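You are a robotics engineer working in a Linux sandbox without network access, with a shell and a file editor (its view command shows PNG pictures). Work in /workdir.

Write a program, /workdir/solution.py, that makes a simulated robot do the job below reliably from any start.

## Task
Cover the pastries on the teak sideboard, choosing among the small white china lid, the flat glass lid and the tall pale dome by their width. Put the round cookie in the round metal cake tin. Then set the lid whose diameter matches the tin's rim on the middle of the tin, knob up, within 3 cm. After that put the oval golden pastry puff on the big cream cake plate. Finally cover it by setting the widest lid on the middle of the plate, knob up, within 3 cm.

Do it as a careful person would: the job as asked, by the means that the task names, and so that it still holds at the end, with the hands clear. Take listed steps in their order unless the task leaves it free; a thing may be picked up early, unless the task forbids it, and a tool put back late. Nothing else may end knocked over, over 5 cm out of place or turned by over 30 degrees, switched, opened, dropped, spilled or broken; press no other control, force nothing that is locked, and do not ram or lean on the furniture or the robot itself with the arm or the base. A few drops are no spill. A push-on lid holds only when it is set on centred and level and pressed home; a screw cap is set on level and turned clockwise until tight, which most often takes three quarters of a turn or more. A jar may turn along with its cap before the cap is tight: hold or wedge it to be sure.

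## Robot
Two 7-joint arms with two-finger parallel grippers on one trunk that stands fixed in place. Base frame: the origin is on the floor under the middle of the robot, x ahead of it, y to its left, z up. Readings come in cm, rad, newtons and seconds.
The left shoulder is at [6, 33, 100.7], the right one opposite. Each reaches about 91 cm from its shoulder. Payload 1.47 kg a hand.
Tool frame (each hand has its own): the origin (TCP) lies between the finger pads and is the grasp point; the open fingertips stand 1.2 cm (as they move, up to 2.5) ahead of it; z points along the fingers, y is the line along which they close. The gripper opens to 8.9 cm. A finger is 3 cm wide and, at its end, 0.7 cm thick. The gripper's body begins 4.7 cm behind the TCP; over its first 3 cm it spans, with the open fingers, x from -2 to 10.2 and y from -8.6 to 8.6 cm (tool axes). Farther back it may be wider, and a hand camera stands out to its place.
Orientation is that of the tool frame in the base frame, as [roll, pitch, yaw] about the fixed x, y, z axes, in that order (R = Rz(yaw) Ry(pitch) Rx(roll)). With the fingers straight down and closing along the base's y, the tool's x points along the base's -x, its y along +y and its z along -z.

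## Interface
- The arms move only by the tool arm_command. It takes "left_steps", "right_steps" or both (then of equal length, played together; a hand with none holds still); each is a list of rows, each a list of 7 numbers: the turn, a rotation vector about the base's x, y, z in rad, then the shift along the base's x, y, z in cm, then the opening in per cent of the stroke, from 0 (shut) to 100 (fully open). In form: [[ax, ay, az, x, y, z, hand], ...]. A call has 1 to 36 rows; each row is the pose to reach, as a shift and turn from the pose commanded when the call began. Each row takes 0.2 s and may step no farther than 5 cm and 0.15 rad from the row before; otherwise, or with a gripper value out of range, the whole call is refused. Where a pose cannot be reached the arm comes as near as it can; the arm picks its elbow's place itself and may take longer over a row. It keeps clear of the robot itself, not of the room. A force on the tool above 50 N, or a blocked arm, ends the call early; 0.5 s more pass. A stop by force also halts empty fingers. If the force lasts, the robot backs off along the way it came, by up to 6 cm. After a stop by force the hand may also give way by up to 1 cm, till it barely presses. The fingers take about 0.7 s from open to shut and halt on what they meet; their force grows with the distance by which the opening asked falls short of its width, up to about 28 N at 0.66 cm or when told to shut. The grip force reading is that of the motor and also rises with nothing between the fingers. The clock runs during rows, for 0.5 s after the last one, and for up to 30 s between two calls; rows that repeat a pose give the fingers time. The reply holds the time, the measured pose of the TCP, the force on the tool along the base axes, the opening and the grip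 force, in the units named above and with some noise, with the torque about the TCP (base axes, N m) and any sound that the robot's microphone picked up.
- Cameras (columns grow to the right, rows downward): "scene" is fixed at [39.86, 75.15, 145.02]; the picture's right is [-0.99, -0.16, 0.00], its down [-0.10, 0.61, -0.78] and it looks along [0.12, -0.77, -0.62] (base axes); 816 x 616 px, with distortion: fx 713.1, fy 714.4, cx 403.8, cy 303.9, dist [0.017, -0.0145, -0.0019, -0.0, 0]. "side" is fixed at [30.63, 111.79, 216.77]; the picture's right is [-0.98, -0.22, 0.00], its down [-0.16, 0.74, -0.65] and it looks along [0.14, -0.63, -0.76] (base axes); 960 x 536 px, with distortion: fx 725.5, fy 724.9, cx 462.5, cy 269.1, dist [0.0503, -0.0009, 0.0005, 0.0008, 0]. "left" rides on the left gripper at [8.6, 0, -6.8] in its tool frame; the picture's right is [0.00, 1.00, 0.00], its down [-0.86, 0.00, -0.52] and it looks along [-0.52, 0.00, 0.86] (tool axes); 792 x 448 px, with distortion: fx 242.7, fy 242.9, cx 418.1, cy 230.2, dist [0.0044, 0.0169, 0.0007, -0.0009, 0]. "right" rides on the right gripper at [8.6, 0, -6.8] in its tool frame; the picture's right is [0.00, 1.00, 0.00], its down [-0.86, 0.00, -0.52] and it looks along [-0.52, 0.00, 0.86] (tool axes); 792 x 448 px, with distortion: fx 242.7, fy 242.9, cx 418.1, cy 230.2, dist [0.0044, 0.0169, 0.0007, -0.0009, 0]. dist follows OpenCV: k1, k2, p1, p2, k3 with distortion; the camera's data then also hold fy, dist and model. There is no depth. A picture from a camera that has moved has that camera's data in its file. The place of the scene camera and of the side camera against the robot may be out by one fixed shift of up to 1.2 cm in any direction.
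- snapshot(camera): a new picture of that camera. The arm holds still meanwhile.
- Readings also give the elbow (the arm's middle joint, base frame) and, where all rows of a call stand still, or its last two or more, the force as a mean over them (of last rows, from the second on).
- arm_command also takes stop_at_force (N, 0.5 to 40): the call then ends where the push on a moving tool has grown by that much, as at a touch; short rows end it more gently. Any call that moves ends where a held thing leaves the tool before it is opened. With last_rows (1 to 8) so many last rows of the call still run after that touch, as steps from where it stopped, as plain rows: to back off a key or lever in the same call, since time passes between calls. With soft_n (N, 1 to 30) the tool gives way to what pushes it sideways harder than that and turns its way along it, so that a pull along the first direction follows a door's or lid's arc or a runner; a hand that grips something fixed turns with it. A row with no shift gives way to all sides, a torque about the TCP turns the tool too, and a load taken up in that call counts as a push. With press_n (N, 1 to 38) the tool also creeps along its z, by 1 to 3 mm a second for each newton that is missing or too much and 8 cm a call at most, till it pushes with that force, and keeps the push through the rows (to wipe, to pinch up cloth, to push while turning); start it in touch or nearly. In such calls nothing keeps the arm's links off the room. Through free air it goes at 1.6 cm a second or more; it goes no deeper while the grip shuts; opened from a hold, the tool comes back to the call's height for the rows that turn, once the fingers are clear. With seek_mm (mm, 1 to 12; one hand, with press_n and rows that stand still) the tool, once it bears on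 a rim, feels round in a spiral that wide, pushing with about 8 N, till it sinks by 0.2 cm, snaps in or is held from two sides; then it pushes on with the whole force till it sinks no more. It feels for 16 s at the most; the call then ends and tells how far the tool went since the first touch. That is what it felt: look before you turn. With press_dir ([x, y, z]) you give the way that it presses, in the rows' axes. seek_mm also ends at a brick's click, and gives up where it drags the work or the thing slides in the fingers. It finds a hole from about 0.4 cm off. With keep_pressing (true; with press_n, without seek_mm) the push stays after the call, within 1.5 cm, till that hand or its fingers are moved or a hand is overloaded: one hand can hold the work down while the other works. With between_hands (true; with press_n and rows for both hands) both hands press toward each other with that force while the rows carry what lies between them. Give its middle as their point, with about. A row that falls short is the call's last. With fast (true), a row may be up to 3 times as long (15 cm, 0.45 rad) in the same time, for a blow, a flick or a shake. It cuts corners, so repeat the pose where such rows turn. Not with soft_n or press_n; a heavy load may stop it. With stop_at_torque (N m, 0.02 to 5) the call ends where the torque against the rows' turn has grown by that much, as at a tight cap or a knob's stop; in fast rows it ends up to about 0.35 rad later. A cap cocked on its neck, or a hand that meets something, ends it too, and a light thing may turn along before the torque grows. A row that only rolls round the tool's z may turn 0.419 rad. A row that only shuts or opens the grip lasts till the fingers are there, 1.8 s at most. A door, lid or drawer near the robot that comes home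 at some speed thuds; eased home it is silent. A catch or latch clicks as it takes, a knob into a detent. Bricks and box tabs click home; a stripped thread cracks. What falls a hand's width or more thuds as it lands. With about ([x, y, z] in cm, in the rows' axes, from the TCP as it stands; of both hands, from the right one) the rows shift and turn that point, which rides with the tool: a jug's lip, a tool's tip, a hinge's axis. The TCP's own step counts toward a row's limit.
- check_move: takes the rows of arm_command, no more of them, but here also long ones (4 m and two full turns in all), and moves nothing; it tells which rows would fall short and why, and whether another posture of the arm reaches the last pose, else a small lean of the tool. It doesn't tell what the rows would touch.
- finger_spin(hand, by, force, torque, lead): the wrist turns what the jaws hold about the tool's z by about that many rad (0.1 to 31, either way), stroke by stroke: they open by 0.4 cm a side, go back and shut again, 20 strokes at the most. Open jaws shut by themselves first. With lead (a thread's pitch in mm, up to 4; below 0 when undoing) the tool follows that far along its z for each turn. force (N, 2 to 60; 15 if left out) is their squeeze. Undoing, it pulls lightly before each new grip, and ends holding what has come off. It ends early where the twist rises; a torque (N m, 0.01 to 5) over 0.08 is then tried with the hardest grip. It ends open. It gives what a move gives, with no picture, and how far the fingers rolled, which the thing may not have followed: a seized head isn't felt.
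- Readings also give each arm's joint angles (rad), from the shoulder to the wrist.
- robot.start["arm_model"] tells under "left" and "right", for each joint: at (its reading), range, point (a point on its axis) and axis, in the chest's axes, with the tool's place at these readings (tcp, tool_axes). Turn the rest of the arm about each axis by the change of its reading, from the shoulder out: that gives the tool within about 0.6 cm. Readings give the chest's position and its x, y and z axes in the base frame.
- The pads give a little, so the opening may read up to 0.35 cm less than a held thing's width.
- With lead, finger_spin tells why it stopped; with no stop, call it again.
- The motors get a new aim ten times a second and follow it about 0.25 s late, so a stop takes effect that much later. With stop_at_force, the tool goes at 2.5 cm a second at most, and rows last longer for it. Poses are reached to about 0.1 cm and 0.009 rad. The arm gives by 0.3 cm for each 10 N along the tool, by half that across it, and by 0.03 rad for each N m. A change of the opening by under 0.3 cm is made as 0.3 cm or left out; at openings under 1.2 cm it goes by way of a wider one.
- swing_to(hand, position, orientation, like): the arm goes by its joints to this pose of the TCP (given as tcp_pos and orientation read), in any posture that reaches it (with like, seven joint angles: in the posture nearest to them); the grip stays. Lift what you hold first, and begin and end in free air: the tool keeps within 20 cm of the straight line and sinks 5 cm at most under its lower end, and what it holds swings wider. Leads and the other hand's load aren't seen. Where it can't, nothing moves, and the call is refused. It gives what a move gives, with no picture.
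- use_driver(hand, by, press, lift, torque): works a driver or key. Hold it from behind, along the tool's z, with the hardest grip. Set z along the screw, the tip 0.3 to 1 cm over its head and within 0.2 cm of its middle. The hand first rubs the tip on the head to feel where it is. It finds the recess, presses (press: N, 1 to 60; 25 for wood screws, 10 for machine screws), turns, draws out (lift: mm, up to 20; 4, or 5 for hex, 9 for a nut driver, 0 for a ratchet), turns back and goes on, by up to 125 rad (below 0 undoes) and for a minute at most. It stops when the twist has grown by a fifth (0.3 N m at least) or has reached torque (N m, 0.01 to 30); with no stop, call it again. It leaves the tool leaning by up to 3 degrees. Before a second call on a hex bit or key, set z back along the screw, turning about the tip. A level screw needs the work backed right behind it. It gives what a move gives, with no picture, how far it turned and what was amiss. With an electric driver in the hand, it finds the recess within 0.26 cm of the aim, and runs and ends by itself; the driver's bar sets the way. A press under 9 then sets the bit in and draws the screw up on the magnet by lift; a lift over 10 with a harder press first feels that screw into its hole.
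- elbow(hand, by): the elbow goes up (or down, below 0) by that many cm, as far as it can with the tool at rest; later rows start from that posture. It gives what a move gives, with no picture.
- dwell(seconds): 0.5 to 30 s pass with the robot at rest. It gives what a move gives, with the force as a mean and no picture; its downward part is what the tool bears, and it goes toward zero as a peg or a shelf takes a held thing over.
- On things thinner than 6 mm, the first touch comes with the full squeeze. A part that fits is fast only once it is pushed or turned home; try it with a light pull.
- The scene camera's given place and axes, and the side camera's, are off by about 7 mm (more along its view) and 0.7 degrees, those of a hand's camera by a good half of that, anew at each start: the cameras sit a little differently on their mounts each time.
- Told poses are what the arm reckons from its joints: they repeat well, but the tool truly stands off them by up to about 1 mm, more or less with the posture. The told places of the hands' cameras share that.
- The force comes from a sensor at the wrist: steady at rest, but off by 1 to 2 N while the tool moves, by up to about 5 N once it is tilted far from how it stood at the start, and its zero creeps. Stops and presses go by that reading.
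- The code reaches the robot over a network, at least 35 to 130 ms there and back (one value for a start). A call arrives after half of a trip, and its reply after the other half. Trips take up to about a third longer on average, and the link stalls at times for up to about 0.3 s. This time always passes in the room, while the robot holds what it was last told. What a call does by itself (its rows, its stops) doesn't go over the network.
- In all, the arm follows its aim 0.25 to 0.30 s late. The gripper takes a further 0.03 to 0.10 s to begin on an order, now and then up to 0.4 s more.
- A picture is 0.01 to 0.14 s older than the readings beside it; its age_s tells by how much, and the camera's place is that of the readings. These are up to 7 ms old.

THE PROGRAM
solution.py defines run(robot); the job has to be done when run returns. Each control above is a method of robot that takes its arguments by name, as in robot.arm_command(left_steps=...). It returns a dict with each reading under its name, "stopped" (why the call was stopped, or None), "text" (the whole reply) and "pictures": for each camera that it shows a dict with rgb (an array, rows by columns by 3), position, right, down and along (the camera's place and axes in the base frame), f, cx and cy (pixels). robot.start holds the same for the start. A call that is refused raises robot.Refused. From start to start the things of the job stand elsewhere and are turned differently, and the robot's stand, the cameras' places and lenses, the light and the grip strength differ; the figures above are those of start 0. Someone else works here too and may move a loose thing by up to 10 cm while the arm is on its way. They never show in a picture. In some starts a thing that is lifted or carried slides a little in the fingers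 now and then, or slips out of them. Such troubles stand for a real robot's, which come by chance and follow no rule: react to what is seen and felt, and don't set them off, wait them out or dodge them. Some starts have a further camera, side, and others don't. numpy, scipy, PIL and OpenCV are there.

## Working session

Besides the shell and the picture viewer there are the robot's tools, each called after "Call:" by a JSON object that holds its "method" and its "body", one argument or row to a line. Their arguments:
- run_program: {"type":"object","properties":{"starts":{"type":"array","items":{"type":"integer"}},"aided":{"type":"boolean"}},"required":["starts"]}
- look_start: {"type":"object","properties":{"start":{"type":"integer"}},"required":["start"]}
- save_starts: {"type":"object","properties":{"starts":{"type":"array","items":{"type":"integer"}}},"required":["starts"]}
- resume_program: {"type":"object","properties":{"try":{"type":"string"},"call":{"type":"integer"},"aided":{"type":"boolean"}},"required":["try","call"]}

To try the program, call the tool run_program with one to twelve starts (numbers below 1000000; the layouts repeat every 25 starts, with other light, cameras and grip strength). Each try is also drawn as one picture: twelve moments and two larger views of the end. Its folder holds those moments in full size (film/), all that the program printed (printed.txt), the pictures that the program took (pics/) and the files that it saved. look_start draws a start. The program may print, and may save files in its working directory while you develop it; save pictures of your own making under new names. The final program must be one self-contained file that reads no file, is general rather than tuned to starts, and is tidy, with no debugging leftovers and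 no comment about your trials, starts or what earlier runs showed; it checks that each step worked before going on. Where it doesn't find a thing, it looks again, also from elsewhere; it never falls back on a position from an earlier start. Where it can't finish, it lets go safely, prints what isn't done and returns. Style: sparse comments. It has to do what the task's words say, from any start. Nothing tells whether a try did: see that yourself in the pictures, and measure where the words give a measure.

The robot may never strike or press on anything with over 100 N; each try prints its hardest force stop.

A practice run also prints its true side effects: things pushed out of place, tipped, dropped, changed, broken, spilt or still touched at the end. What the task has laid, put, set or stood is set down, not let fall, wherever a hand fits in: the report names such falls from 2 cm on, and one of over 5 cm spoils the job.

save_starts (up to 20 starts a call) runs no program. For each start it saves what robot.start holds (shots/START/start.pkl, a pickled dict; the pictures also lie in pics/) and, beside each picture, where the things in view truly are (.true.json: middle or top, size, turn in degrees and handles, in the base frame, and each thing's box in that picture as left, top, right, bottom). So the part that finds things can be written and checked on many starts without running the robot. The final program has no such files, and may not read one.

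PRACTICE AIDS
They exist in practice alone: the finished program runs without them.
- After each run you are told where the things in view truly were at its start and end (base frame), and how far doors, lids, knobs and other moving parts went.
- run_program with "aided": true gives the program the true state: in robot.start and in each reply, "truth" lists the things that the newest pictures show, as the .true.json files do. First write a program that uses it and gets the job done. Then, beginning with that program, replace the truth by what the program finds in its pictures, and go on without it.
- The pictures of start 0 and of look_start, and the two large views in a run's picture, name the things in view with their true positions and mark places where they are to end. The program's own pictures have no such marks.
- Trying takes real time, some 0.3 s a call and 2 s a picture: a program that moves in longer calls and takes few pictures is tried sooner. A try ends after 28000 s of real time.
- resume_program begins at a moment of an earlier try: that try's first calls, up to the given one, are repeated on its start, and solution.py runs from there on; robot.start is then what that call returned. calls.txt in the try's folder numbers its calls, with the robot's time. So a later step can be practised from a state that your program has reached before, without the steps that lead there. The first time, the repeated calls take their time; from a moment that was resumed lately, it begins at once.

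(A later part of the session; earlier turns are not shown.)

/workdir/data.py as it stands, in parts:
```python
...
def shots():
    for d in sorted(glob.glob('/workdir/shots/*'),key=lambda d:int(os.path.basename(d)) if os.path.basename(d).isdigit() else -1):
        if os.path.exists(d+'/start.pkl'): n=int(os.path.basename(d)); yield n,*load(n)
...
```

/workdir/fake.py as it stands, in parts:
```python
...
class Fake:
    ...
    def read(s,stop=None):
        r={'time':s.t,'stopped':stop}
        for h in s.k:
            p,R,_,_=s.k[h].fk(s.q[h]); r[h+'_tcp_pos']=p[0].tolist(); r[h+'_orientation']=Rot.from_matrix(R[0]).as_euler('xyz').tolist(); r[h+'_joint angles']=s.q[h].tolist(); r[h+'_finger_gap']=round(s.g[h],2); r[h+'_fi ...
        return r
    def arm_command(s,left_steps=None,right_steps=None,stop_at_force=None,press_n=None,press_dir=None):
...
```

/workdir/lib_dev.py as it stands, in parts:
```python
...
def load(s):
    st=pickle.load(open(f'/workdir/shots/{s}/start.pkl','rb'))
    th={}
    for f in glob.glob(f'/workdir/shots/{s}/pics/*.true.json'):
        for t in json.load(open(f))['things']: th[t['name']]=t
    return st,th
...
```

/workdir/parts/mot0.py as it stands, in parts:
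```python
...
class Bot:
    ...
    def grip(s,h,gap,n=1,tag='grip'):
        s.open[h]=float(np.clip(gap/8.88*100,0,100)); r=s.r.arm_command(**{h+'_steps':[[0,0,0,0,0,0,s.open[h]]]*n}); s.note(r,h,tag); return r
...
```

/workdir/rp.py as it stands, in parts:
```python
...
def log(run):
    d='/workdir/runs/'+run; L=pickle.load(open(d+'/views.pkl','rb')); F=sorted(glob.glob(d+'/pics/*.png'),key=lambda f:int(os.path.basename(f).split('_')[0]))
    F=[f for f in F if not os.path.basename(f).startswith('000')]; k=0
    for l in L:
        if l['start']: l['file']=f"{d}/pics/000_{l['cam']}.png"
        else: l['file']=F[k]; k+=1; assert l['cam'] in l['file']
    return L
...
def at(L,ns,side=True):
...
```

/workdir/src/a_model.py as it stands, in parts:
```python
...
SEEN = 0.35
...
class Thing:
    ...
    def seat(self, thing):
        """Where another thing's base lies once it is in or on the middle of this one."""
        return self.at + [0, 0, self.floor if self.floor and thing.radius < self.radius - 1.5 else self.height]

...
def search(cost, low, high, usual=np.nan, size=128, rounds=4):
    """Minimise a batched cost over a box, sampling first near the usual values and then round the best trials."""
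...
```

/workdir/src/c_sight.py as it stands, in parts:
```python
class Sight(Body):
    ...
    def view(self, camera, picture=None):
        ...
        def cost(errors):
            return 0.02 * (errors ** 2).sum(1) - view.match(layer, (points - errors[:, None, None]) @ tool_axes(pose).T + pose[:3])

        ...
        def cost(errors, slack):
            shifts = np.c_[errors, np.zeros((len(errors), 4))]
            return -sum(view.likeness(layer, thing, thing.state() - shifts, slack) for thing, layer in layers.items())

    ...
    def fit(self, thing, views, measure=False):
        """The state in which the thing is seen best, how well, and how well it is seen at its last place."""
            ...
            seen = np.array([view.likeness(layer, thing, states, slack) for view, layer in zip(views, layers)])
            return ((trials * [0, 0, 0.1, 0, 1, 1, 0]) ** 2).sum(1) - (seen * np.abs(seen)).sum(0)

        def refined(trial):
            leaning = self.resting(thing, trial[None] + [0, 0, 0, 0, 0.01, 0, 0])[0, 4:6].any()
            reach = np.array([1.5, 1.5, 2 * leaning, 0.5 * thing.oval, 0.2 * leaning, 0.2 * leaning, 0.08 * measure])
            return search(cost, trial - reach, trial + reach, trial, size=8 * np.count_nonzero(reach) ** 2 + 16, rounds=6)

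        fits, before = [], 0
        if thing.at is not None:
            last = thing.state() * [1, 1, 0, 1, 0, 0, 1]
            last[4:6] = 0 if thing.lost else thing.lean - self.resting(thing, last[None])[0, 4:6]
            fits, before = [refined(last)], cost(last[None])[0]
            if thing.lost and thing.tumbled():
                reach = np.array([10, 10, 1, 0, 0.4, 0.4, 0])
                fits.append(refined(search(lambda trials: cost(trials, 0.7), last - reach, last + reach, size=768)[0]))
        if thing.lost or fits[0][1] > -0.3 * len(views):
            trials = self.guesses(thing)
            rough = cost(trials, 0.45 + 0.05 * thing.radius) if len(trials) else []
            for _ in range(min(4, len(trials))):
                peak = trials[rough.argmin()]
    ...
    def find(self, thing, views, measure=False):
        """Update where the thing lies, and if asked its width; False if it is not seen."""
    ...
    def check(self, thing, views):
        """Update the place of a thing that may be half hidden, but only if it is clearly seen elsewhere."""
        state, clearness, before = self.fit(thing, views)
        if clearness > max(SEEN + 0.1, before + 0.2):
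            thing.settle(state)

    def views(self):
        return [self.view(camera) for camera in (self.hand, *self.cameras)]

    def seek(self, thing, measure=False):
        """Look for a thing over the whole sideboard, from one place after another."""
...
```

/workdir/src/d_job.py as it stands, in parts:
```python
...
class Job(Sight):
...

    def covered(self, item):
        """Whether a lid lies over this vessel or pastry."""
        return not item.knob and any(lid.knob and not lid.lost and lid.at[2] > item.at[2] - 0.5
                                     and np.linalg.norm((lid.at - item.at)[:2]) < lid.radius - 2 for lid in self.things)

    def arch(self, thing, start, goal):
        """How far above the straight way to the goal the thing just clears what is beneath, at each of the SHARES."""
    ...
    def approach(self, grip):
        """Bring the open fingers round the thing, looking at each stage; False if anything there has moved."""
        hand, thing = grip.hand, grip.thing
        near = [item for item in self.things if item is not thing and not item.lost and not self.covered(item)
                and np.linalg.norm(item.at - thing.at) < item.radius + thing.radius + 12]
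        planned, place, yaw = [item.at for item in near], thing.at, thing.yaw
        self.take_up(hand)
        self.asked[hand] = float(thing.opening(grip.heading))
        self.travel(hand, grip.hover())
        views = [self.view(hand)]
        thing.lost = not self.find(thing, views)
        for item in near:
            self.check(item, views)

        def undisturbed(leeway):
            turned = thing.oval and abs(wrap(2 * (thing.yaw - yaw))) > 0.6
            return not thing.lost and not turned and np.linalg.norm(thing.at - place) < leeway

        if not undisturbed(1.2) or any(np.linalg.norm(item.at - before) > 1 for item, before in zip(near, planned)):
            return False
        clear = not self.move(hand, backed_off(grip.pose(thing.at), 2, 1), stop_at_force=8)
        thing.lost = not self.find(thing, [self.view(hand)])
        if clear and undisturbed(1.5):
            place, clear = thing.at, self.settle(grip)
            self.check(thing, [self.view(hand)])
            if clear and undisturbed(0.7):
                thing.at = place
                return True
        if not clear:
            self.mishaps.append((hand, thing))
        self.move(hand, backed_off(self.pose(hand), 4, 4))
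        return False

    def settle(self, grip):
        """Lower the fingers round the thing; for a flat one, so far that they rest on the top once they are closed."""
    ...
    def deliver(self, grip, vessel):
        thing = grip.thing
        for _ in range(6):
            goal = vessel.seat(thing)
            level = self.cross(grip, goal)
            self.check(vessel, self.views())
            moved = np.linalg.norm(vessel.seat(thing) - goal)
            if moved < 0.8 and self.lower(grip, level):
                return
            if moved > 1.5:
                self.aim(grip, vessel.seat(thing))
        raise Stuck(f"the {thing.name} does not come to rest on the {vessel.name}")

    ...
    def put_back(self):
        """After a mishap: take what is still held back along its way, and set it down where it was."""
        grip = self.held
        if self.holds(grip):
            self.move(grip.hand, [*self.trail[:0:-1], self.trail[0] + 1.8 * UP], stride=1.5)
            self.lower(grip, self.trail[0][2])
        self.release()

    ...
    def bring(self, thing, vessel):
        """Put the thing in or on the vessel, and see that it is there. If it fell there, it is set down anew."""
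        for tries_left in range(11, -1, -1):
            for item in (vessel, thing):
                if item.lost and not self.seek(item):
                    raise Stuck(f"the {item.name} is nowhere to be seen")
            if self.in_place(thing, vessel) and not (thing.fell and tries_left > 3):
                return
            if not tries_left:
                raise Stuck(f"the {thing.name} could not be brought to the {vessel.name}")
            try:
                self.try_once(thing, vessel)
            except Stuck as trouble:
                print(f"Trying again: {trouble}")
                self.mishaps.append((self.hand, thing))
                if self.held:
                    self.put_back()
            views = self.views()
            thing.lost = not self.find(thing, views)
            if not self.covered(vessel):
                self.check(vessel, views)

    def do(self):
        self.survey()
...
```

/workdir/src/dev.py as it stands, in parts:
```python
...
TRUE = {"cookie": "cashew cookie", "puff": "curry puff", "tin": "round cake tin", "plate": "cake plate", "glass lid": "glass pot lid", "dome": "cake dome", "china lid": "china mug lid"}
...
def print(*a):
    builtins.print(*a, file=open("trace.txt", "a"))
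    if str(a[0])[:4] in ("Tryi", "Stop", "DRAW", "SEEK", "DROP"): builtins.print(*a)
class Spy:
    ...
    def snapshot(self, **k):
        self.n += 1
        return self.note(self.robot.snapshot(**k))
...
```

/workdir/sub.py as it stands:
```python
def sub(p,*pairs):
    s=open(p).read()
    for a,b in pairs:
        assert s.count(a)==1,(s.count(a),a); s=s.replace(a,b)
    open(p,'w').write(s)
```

```bash
cd /workdir; for r in 013 018 019; do echo == $r; grep -E "^#" runs/${r}_start0/trace.txt | head -7 | cut -c1-110; done; for r in 014_start48 014_start44 013_start37; do echo == $r;  grep -E "^#|FIT (cookie|tin)|CHOSE" runs/$r/trace.txt | sed -n 3,22p | cut -c1-130; done
```

```text
== 013
#1 9.3 r n8 [ 27.26 -35.18 113.07] [ -0.   3. 160.] F[0.1, 0.0, 0.3] gap 8.88 0.1N  
#2 12.6 l n13 [ 46.78   8.94 114.41] [  0.   7. -92.] F[-0.3, 0.1, -0.5] gap 8.88 0.1N  
#3 15.8 l n13 [ 57.41   5.5  112.19] [ 0. 16. -3.] F[-0.4, 0.2, -0.4] gap 8.88 0.1N  
#5 20.3 l n10 [ 52.61 -14.55  95.27] [-0.  1. 34.] F[-0.2, -0.3, -0.4] gap 6.49 0.1N  
#7 24.4 l n3 [ 52.88 -13.81  88.34] [-0.  1. 34.] F[-0.1, 0.3, 0.0] gap 6.49 0.1N  
#9 26.4 l n6 [ 53.04 -13.69  86.1 ] [-0.  1. 35.] F[0.0, 0.2, 0.0] gap 6.49 0.1N  
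#10 28.5 l n8 [ 53.08 -13.68  84.99] [-0.  1. 34.] F[0.1, -0.1, 0.5] gap 6.49 0.0N in row 8 (left hand): the f
== 018
#1 8.2 r n8 [ 27.3  -35.12 113.13] [ -0.   2. 160.] F[0.2, 0.2, -0.1] gap 8.88 0.1N  
#2 11.5 l n13 [ 46.74   8.88 114.48] [  0.   7. -92.] F[-0.2, 0.2, -0.1] gap 8.88 0.1N  
#3 14.7 l n13 [ 57.54   5.6  112.14] [ 0. 16. -3.] F[0.5, -0.5, -0.4] gap 8.88 0.0N  
#5 19.2 l n10 [ 52.56 -14.41  95.35] [-0.  1. 33.] F[0.4, 0.3, 0.2] gap 6.49 0.0N  
#7 23.3 l n3 [ 52.78 -13.75  88.25] [ 0.  1. 32.] F[0.0, -0.1, 0.2] gap 6.49 0.0N  
#9 25.2 l n6 [ 52.95 -13.64  86.03] [-0.  1. 33.] F[0.0, 0.2, 0.0] gap 6.49 0.0N  
#10 27.6 l n8 [ 52.95 -13.68  84.99] [ 0.  2. 33.] F[-0.3, 0.5, 0.9] gap 6.49 0.2N in row 8 (left hand): the f
== 019
#1 8.3 r n8 [ 27.32 -35.12 113.07] [  0.   2. 160.] F[0.1, 0.2, 0.1] gap 8.88 0.1N  
#2 11.7 l n13 [ 46.75   8.87 114.44] [  0.   6. -92.] F[0.0, 0.4, -0.3] gap 8.88 0.1N  
#3 14.9 l n13 [ 57.5    5.6  112.12] [-0. 16. -3.] F[0.3, 0.2, 0.0] gap 8.88 0.1N  
#5 18.9 l n9 [ 52.58 -14.11  95.41] [-0.  1. 54.] F[0.0, 0.2, 0.7] gap 6.49 0.1N  
#7 22.9 l n3 [ 52.91 -13.57  88.2 ] [ 0.  1. 54.] F[-0.3, -0.1, 0.0] gap 6.49 0.0N  
#9 24.9 l n6 [ 53.15 -13.75  86.12] [ 0.  1. 55.] F[-0.1, -0.1, -0.2] gap 6.49 0.1N  
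#10 27.3 l n8 [ 53.12 -13.74  84.98] [ 0.  1. 54.] F[-0.2, -0.1, 0.8] gap 6.49 0.2N in row 8 (left hand): the 
== 014_start48
#1 9.5 r n9 [ 27.3  -35.24 113.07] [ -0.   2. 160.] F[-0.1, 0.1, 0.2] gap 8.88 0.0N  
#2 12.9 l n13 [ 48.72  15.19 110.76] [ -1.   9. -89.] F[-0.5, 0.2, -0.2] gap 8.88 0.0N  
#3 16.1 l n13 [ 58.97   9.72 111.99] [-0. 16. -3.] F[-0.1, -0.1, 0.2] gap 8.88 0.0N  
   FIT tin v1 #4 0.73 (was 0.24) [59.12  5.02 83.  ] yaw 0 lean [0. 0.] moved 0.7 err 0.1 tilt 0 cpu 0.0
   FIT cookie v1 #4 0.88 (was 0.87) [ 49.42 -11.29  83.  ] yaw 0 lean [0. 0.] moved 0.1 err 0.1 tilt 0 cpu 0.0
#5 20.5 l n9 [ 49.83 -10.88  95.21] [ 0.  0. 13.] F[0.3, 0.2, 0.4] gap 6.47 0.0N  
   FIT cookie v1 #6 0.76 (was 0.75) [ 49.43 -11.27  83.  ] yaw 0 lean [0. 0.] moved 0.0 err 0.1 tilt 0 cpu 0.0
   FIT tin v1 #6 0.17 (was 0.14) [58.89  5.06 83.  ] yaw 0 lean [0. 0.] moved 0.2 err 0.1 tilt 0 cpu 0.1
   FIT cookie v3 #9 1.28 (was 1.26) [ 49.52 -11.29  83.  ] yaw 0 lean [0. 0.] moved 0.1 err 0.1 tilt 0 cpu 0.1
   FIT tin v3 #9 1.12 (was 1.09) [59.2   5.02 83.  ] yaw 0 lean [0. 0.] moved 0.1 err 0.2 tilt 0 cpu 0.1
#10 23.3 l n3 [ 49.76 -10.91  95.33] [-0. -0. 15.] F[0.1, -0.3, 0.3] gap 6.47 0.1N  
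   FIT cookie v1 #11 0.75 (was 0.74) [ 49.47 -11.23  83.  ] yaw 0 lean [0. 0.] moved 0.1 err 0.1 tilt 0 cpu 0.0
   FIT tin v1 #11 0.16 (was 0.14) [58.92  5.06 83.  ] yaw 0 lean [0. 0.] moved 0.2 err 0.1 tilt 0 cpu 0.1
#12 27.3 l n3 [ 49.46 -11.21  88.29] [ 0. -0. 15.] F[0.1, -0.1, 0.2] gap 6.47 0.0N  
   FIT cookie v1 #13 0.78 (was 0.00) [54.77 -8.62 83.  ] yaw 0 lean [0. 0.] moved 5.9 err 0.1 tilt 0 cpu 0.1
#14 28.7 l n3 [ 49.49 -11.19  96.25] [ 0.  0. 16.] F[0.1, -0.1, 0.0] gap 6.47 0.1N  
   FIT cookie v3 #17 0.82 (was 0.00) [58.   -7.16 83.  ] yaw 0 lean [0. 0.] moved 3.5 err 0.1 tilt 0 cpu 0.3
   FIT tin v3 #17 1.12 (was 1.08) [59.2   5.02 83.  ] yaw 0 lean [0. 0.] moved 0.1 err 0.2 tilt 0 cpu 0.1
#18 33.6 l n14 [57.82 -6.94 95.31] [ -0.   1. -76.] F[-0.1, -0.1, 0.3] gap 6.47 0.0N  
   FIT cookie v1 #19 0.80 (was 0.73) [58.08 -7.24 83.  ] yaw 0 lean [0. 0.] moved 0.1 err 0.2 tilt 0 cpu 0.0
== 014_start44
#1 9.0 r n7 [ 27.23 -35.19 113.13] [ -0.   2. 161.] F[0.3, -0.2, 0.0] gap 8.89 0.0N  
#2 12.5 l n13 [ 51.08  14.   108.97] [  0.   8. -88.] F[0.1, -0.1, 0.0] gap 8.89 0.1N  
#3 15.8 l n13 [ 67.56   3.69 110.71] [ 0. 17.  3.] F[0.2, -0.1, 0.5] gap 8.89 0.0N  
   FIT tin v1 #4 0.73 (was 0.25) [68.96  0.22 83.  ] yaw 0 lean [0. 0.] moved 0.6 err 0.2 tilt 0 cpu 0.0
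   FIT cookie v1 #4 0.93 (was 0.49) [ 65.27 -14.24  83.  ] yaw 0 lean [0. 0.] moved 0.6 err 0.4 tilt 0 cpu 0.0
#5 21.3 l n11 [ 63.54 -12.94  95.36] [  0.  18. -65.] F[0.3, -0.6, 0.1] gap 6.48 0.0N  
   FIT cookie v1 #6 0.74 (was 0.37) [ 65.67 -14.24  83.  ] yaw 0 lean [0. 0.] moved 0.4 err 0.1 tilt 0 cpu 0.0
   FIT tin v1 #6 0.28 (was 0.26) [68.81 -0.04 83.  ] yaw 0 lean [0. 0.] moved 0.3 err 0.2 tilt 0 cpu 0.1
   FIT cookie v3 #9 0.95 (was 0.95) [ 65.69 -14.3   83.  ] yaw 0 lean [0. 0.] moved 0.1 err 0.1 tilt 0 cpu 0.0
   FIT tin v3 #9 0.92 (was 0.90) [69.04  0.16 83.  ] yaw 0 lean [0. 0.] moved 0.1 err 0.2 tilt 0 cpu 0.2
#10 24.6 l n3 [ 64.97 -13.29  95.32] [ -0.  20. -65.] F[-0.3, -0.3, 0.1] gap 6.48 0.1N  
   FIT cookie v1 #11 0.75 (was 0.72) [ 65.63 -14.18  83.  ] yaw 0 lean [0. 0.] moved 0.1 err 0.1 tilt 0 cpu 0.0
   FIT tin v1 #11 0.27 (was 0.24) [68.83 -0.03 83.  ] yaw 0 lean [0. 0.] moved 0.3 err 0.2 tilt 0 cpu 0.1
#12 28.9 l n2 [ 65.57 -14.08  88.56] [  0.  20. -65.] F[-0.1, -0.2, -0.1] gap 6.48 0.1N  
   FIT cookie v1 #13 0.70 (was 0.69) [ 65.6 -14.2  83. ] yaw 0 lean [0. 0.] moved 0.0 err 0.1 tilt 0 cpu 0.0
#14 31.1 l n6 [ 65.78 -14.61  86.34] [  0.  20. -65.] F[-0.1, -0.4, 0.0] gap 6.48 0.1N  
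#15 33.3 l n7 [ 65.79 -14.63  85.37] [ -0.  19. -65.] F[0.0, -0.4, 1.0] gap 6.48 0.2N in row 7 (left hand): the force on the tool 
#16 34.2 l n1 [ 65.8  -14.63  85.46] [  0.  19. -65.] F[0.0, -0.3, 0.2] gap 6.48 0.0N  
   FIT cookie v1 #17 0.57 (was 0.57) [ 65.6  -14.19  83.  ] yaw 0 lean [0. 0.] moved 0.0 err 0.1 tilt 0 cpu 0.0
#18 36.4 l n1 [ 65.86 -14.65  85.69] [  0.  19. -65.] F[-0.1, -0.8, 2.5] gap 5.0 10.9N  
== 013_start37
#1 9.3 r n6 [ 27.22 -35.13 113.12] [ -0.   2. 161.] F[0.3, -0.3, 0.3] gap 8.88 0.0N  
#2 12.6 l n13 [ 47.28   4.1  114.95] [ -1.   8. -90.] F[-0.3, -0.1, -0.3] gap 8.88 0.1N  
#3 15.7 l n12 [ 58.16  -0.61 112.43] [-0. 16. -2.] F[0.1, 0.5, 0.3] gap 8.88 0.1N  
   FIT tin v1 #4 0.69 (was 0.00) [59.15 -4.73 83.  ] yaw 0 lean [0. 0.] moved 1.0 err 0.3 tilt 0 cpu 0.0
   FIT cookie v1 #4 0.95 (was 0.52) [ 55.72 -21.66  83.  ] yaw 0 lean [0. 0.] moved 0.6 err 0.4 tilt 0 cpu 0.0
#5 23.0 l n14 [ 51.23  -9.45 103.4 ] [  2.  -1. -99.] F[0.1, 0.2, 0.1] gap 6.48 0.1N  
#6 26.5 l n14 [ 53.33 -19.88  95.45] [   0.  -14. -196.] F[0.1, 0.2, 0.2] gap 6.48 0.1N  
   FIT cookie v1 #7 0.87 (was 0.57) [ 55.47 -21.97  83.  ] yaw 0 lean [0. 0.] moved 0.4 err 0.4 tilt 0 cpu 0.0
   FIT tin v1 #7 0.34 (was 0.10) [58.53 -5.06 83.  ] yaw 0 lean [0. 0.] moved 0.7 err 0.5 tilt 0 cpu 0.1
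   FIT cookie v3 #10 1.20 (was 1.09) [ 55.67 -21.91  83.  ] yaw 0 lean [0. 0.] moved 0.2 err 0.2 tilt 0 cpu 0.1
   FIT tin v3 #10 0.67 (was 0.66) [59.16 -4.76 83.  ] yaw 0 lean [0. 0.] moved 0.0 err 0.3 tilt 0 cpu 0.3
#11 29.9 l n3 [ 53.81 -20.81  95.31] [  -0.  -15. -195.] F[0.3, 0.2, -0.4] gap 6.48 0.2N  
   FIT cookie v1 #12 0.85 (was 0.79) [ 55.53 -21.99  83.  ] yaw 0 lean [0. 0.] moved 0.2 err 0.4 tilt 0 cpu 0.0
   FIT tin v1 #12 0.31 (was 0.08) [58.52 -5.07 83.  ] yaw 0 lean [0. 0.] moved 0.7 err 0.5 tilt 0 cpu 0.1
#13 33.8 l n3 [ 55.6  -22.04  88.57] [  -0.  -15. -195.] F[-0.1, 0.2, 0.3] gap 6.48 0.1N  
   FIT cookie v1 #14 0.88 (was 0.87) [ 55.56 -21.98  83.  ] yaw 0 lean [0. 0.] moved 0.0 err 0.3 tilt 0 cpu 0.0
#15 35.8 l n6 [ 56.2  -22.13  86.31] [   0.  -15. -195.] F[-0.1, 0.1, 0.1] gap 6.48 0.1N  
#16 38.2 l n8 [ 56.16 -22.13  85.29] [  -0.  -15. -195.] F[0.3, 0.9, 1.1] gap 6.48 0.1N in row 8 (left hand): the force on the too
#17 39.1 l n1 [ 56.17 -22.15  85.35] [  -0.  -15. -195.] F[0.3, 0.2, 0.2] gap 6.48 0.1N  
   FIT cookie v1 #18 0.89 (was 0.88) [ 55.58 -21.94  83.  ] yaw 0 lean [0. 0.] moved 0.0 err 0.3 tilt 0 cpu 0.0
```

```bash
cd /workdir; cat > solution.py <<'EOF'
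def run(robot):
    def show(tag, r):
        s = robot.snapshot(camera="scene")
        print(tag, r["time"], r["left_tcp_pos"], r["left_force"], [t["centre"] for t in s["truth"] if "tin" in t["name"]])
    show("start", robot.start)
    for k in range(5):
        show("down", robot.arm_command(left_steps=[[0, 0, 0, 0.07, 0.11, -2.0 if k < 4 else -1.5, 73]]))
EOF
```

```text
(no output)
```

Call:
{"method": "resume_program", "body": {
  "try": "runs/019_start0",
  "call": 6,
  "aided": true
}}

```text
start 0: the program ran to its end; ended at 24 s after 11 calls; force stops 0; side effects: none; picture: runs/020_start0/film.png
truly, at the start (base frame, cm): cashew cookie middle [53.1, -13.7, 83.4], turned 81.0 degrees; round cake tin middle [59.0, 0.0, 86.0], turned -90.0 degrees; glass pot lid middle [79.0, 1.0, 85.2], turned -90.0 degrees; curry puff middle [50.3, -23.5, 84.3], turned -128.0 degrees; cake plate middle [63.0, 25.0, 83.9], turned -90.0 degrees; cake dome middle [72.7, -19.0, 89.5], turned -90.0 degrees; big black oven door middle [48.0, -57.4, 103.1], turned to 0.0 degrees (shut 0.0, open 88.0)
truly, at the end (base frame, cm): cashew cookie middle [58.4, -16.1, 83.4], turned 81.0 degrees; round cake tin middle [59.0, 0.0, 86.0], turned -90.0 degrees; glass pot lid middle [79.0, 1.0, 85.2], turned -90.0 degrees; curry puff middle [50.3, -23.5, 84.3], turned -128.0 degrees; cake plate middle [63.0, 25.0, 83.9], turned -90.0 degrees; cake dome middle [72.7, -19.0, 89.5], turned -90.0 degrees; big black oven door middle [48.0, -57.4, 103.1], turned to 0.0 degrees (shut 0.0, open 88.0); thai tea box middle [58.0, -10.4, 52.1], turned -82.0 degrees; thai tea box middle [57.8, -24.1, 52.1], turned -97.0 degrees; thai tea box middle [58.2,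 2.9, 52.1], turned -82.0 degrees; pink towel middle [56.4, -61.0, 117.3], its own corners [[45.9, -28.8, 103.7], [47.0, -95.9, 104.9], [77.2, -93.2, 113.3], [77.1, -29.3, 113.0]], 69% lying open; teak sideboard eighth door middle [47.0, -12.1, 45.7], turned to 0.0 degrees (shut 0.0, open 100.0)
truly, parts that move: big black oven door turns from 0 (shut) to 88 (open) degrees: 0 at the start, 0 to 0 on the way, 0 at the end; back blind slat turns from -2 (shut) to 70 (open) degrees: 0 at the start, 0 to 0 on the way, 0 at the end; back blind slat turns from -2 (shut) to 70 (open) degrees: 0 at the start, 0 to 0 on the way, 0 at the end; teak sideboard eighth door turns from 0 (shut) to 100 (open) degrees: 0 at the start, 0 to 0 on the way, 0 at the end
start 19.0 [52.55, -14.05, 95.34] [-0.3, 0.2, -0.2] [[59.0, 0.0, 86.0]]
down 20.1 [52.61, -13.92, 93.34] [0.1, 0.4, -0.3] [[59.0, 0.0, 86.0]]
down 20.9 [52.72, -13.9, 91.46] [-0.4, 0.0, 0.2] [[59.0, 0.0, 86.0]]
down 21.9 [52.8, -13.74, 89.34] [-0.1, 0.1, -0.1] [[59.0, 0.0, 86.0]]
down 22.9 [52.83, -13.62, 87.35] [-0.2, 0.2, -0.2] [[59.0, 0.0, 86.0]]
down 23.8 [52.89, -13.5, 85.87] [0.1, 0.1, 0.1] [[59.0, 0.0, 86.0]]
```

```bash
cd /workdir; python - <<'EOF'
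from sub import sub
sub('src/c_sight.py',
("fits, before = [refined(last)], cost(last[None])[0]","fits, before = [refined(last)], search(cost, last - 0.3 * LEVEL, last + 0.3 * LEVEL, size=16, rounds=1)[1]"))
sub('src/c_sight.py',("last - 0.3 * LEVEL, last + 0.3 * LEVEL","last - doubt, last + doubt"),("        fits, before = [], 0\n","        fits, before, doubt = [], 0, np.array([0.35, 0.35, 0, 0, 0, 0, 0])\n"))
EOF
cat > chk2.py <<'EOF'
from rp import *
import re,sys,copy
D=[]; part=int(sys.argv[1]); rng=np.random.default_rng(part)
for d in sorted(glob.glob('runs/01[3469]*'))[part::2]:
    if not os.path.exists(d+'/views.pkl') or '019_start0' in d: continue
    run=d[5:]; L=log(run)
    for nv,n in sorted(set(re.findall(r'FIT [a-z ]+ v(\d) #(\d+)',open(d+'/trace.txt').read())),key=lambda a:int(a[1]))[2:]:
        nv,n=int(nv),int(n)
        if nv==1 and rng.random()<.6: continue
        for side in ((1,0) if nv==3 else (1,)):
            S,V,G=at(L,range(n-nv+1,n+1),side)
            for t in S.things:
                if t.lost or S.held and S.held.thing is t or S.covered(t) or TRUE[t.name] not in S.truth: continue
                if np.linalg.norm(t.at[:2]-S.truth[TRUE[t.name]]['centre'][:2])>.8: continue
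                s,c,b=S.fit(t,V); keep=t.at; row=[run,n,len(V),t.name,G[0]['held'],c,b,np.linalg.norm((s[:3]-keep)[:2])]
                a=rng.uniform(0,7); t.at=keep+rng.uniform(2.5,10)*np.array([np.cos(a),np.sin(a),0]); s,c,b=S.fit(t,V); t.at=keep
                D.append(row+[c,b,np.linalg.norm((s[:3]-keep)[:2])])
    pickle.dump(D,open(f'/tmp/chk{part}.pkl','wb'))
EOF
export OMP_NUM_THREADS=1 OPENBLAS_NUM_THREADS=1; (timeout 560 python chk2.py 0 & timeout 560 python chk2.py 1; wait); cat > chk3.py <<'EOF'
import pickle,numpy as np
D=[r for p in (0,1) for r in pickle.load(open(f'/tmp/chk{p}.pkl','rb'))]; print(len(D),len({r[0] for r in D}))
for name in ('tin','plate','glass lid','dome','china lid','cookie','puff'):
  for nv in (1,2,3):
    A=np.array([r[5:] for r in D if r[3]==name and r[2]==nv])
    if not len(A): continue
    o=f'{name:9} v{nv} n{len(A):3}'
    for lo,mg in ((.45,.2),(.3,.15),(.2,.1)):
        acc=A[:,0]>np.maximum(lo,A[:,1]+mg); acc2=A[:,3]>np.maximum(lo,A[:,4]+mg)
        o+=f' | {lo}: FP {(acc&(A[:,2]>1)).sum():2} found {(acc2&(A[:,5]<1)).mean():.2f} wrong {(acc2&(A[:,5]>1)).sum():2}'
    w=A[A[:,2]>1]; print(o,'worst false',w[:,0].max().round(2) if len(w) else '-')
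EOF
python chk3.py
```

```text
1581 10
tin       v1 n 28 | 0.45: FP  0 found 0.00 wrong  0 | 0.3: FP  0 found 0.07 wrong  0 | 0.2: FP  0 found 0.18 wrong  0 worst false 0.12
tin       v2 n 54 | 0.45: FP  0 found 0.80 wrong  0 | 0.3: FP  0 found 0.93 wrong  0 | 0.2: FP  0 found 0.98 wrong  0 worst false -
tin       v3 n 54 | 0.45: FP  0 found 0.89 wrong  0 | 0.3: FP  0 found 0.94 wrong  0 | 0.2: FP  0 found 1.00 wrong  0 worst false -
plate     v1 n 57 | 0.45: FP  0 found 0.00 wrong  0 | 0.3: FP  0 found 0.02 wrong  0 | 0.2: FP  0 found 0.16 wrong  0 worst false 0.09
plate     v2 n116 | 0.45: FP  0 found 1.00 wrong  0 | 0.3: FP  0 found 1.00 wrong  0 | 0.2: FP  0 found 1.00 wrong  0 worst false -
plate     v3 n116 | 0.45: FP  0 found 1.00 wrong  0 | 0.3: FP  0 found 1.00 wrong  0 | 0.2: FP  0 found 1.00 wrong  0 worst false -
glass lid v1 n 57 | 0.45: FP  0 found 0.23 wrong  0 | 0.3: FP  0 found 0.23 wrong  0 | 0.2: FP  0 found 0.25 wrong  2 worst false 0.27
glass lid v2 n106 | 0.45: FP  0 found 0.91 wrong  0 | 0.3: FP  0 found 0.93 wrong  0 | 0.2: FP  0 found 0.95 wrong  0 worst false 0.19
glass lid v3 n106 | 0.45: FP  0 found 0.95 wrong  0 | 0.3: FP  0 found 0.97 wrong  0 | 0.2: FP  0 found 1.00 wrong  0 worst false -
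dome      v1 n 57 | 0.45: FP  0 found 0.37 wrong  0 | 0.3: FP  0 found 0.39 wrong  0 | 0.2: FP  4 found 0.53 wrong  3 worst false 0.32
dome      v2 n105 | 0.45: FP  0 found 0.94 wrong  0 | 0.3: FP  0 found 0.97 wrong  1 | 0.2: FP  0 found 0.97 wrong  2 worst false 0.38
dome      v3 n105 | 0.45: FP  0 found 1.00 wrong  0 | 0.3: FP  0 found 1.00 wrong  0 | 0.2: FP  0 found 1.00 wrong  0 worst false -
china lid v1 n 53 | 0.45: FP  0 found 0.00 wrong  0 | 0.3: FP  0 found 0.00 wrong  0 | 0.2: FP  0 found 0.00 wrong  1 worst false 0.17
china lid v2 n133 | 0.45: FP  0 found 0.99 wrong  0 | 0.3: FP  0 found 0.99 wrong  1 | 0.2: FP  0 found 0.99 wrong  1 worst false -
china lid v3 n133 | 0.45: FP  0 found 1.00 wrong  0 | 0.3: FP  0 found 1.00 wrong  0 | 0.2: FP  0 found 1.00 wrong  0 worst false -
cookie    v1 n 28 | 0.45: FP  0 found 0.54 wrong  0 | 0.3: FP  0 found 0.54 wrong  0 | 0.2: FP  0 found 0.54 wrong  0 worst false 0.13
cookie    v2 n 23 | 0.45: FP  0 found 0.39 wrong  0 | 0.3: FP  1 found 0.52 wrong  1 | 0.2: FP  5 found 0.52 wrong  5 worst false 0.32
cookie    v3 n 23 | 0.45: FP  1 found 0.48 wrong  1 | 0.3: FP  4 found 0.57 wrong  4 | 0.2: FP  7 found 0.57 wrong  7 worst false 0.51
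puff      v1 n 57 | 0.45: FP  0 found 0.35 wrong  0 | 0.3: FP  3 found 0.42 wrong  4 | 0.2: FP  5 found 0.42 wrong  6 worst false 0.37
puff      v2 n 85 | 0.45: FP  0 found 0.66 wrong  1 | 0.3: FP  0 found 0.72 wrong  2 | 0.2: FP  6 found 0.73 wrong 10 worst false 0.29
puff      v3 n 85 | 0.45: FP  0 found 0.75 wrong  0 | 0.3: FP  2 found 0.79 wrong  3 | 0.2: FP  5 found 0.80 wrong  8 worst false 0.32
```

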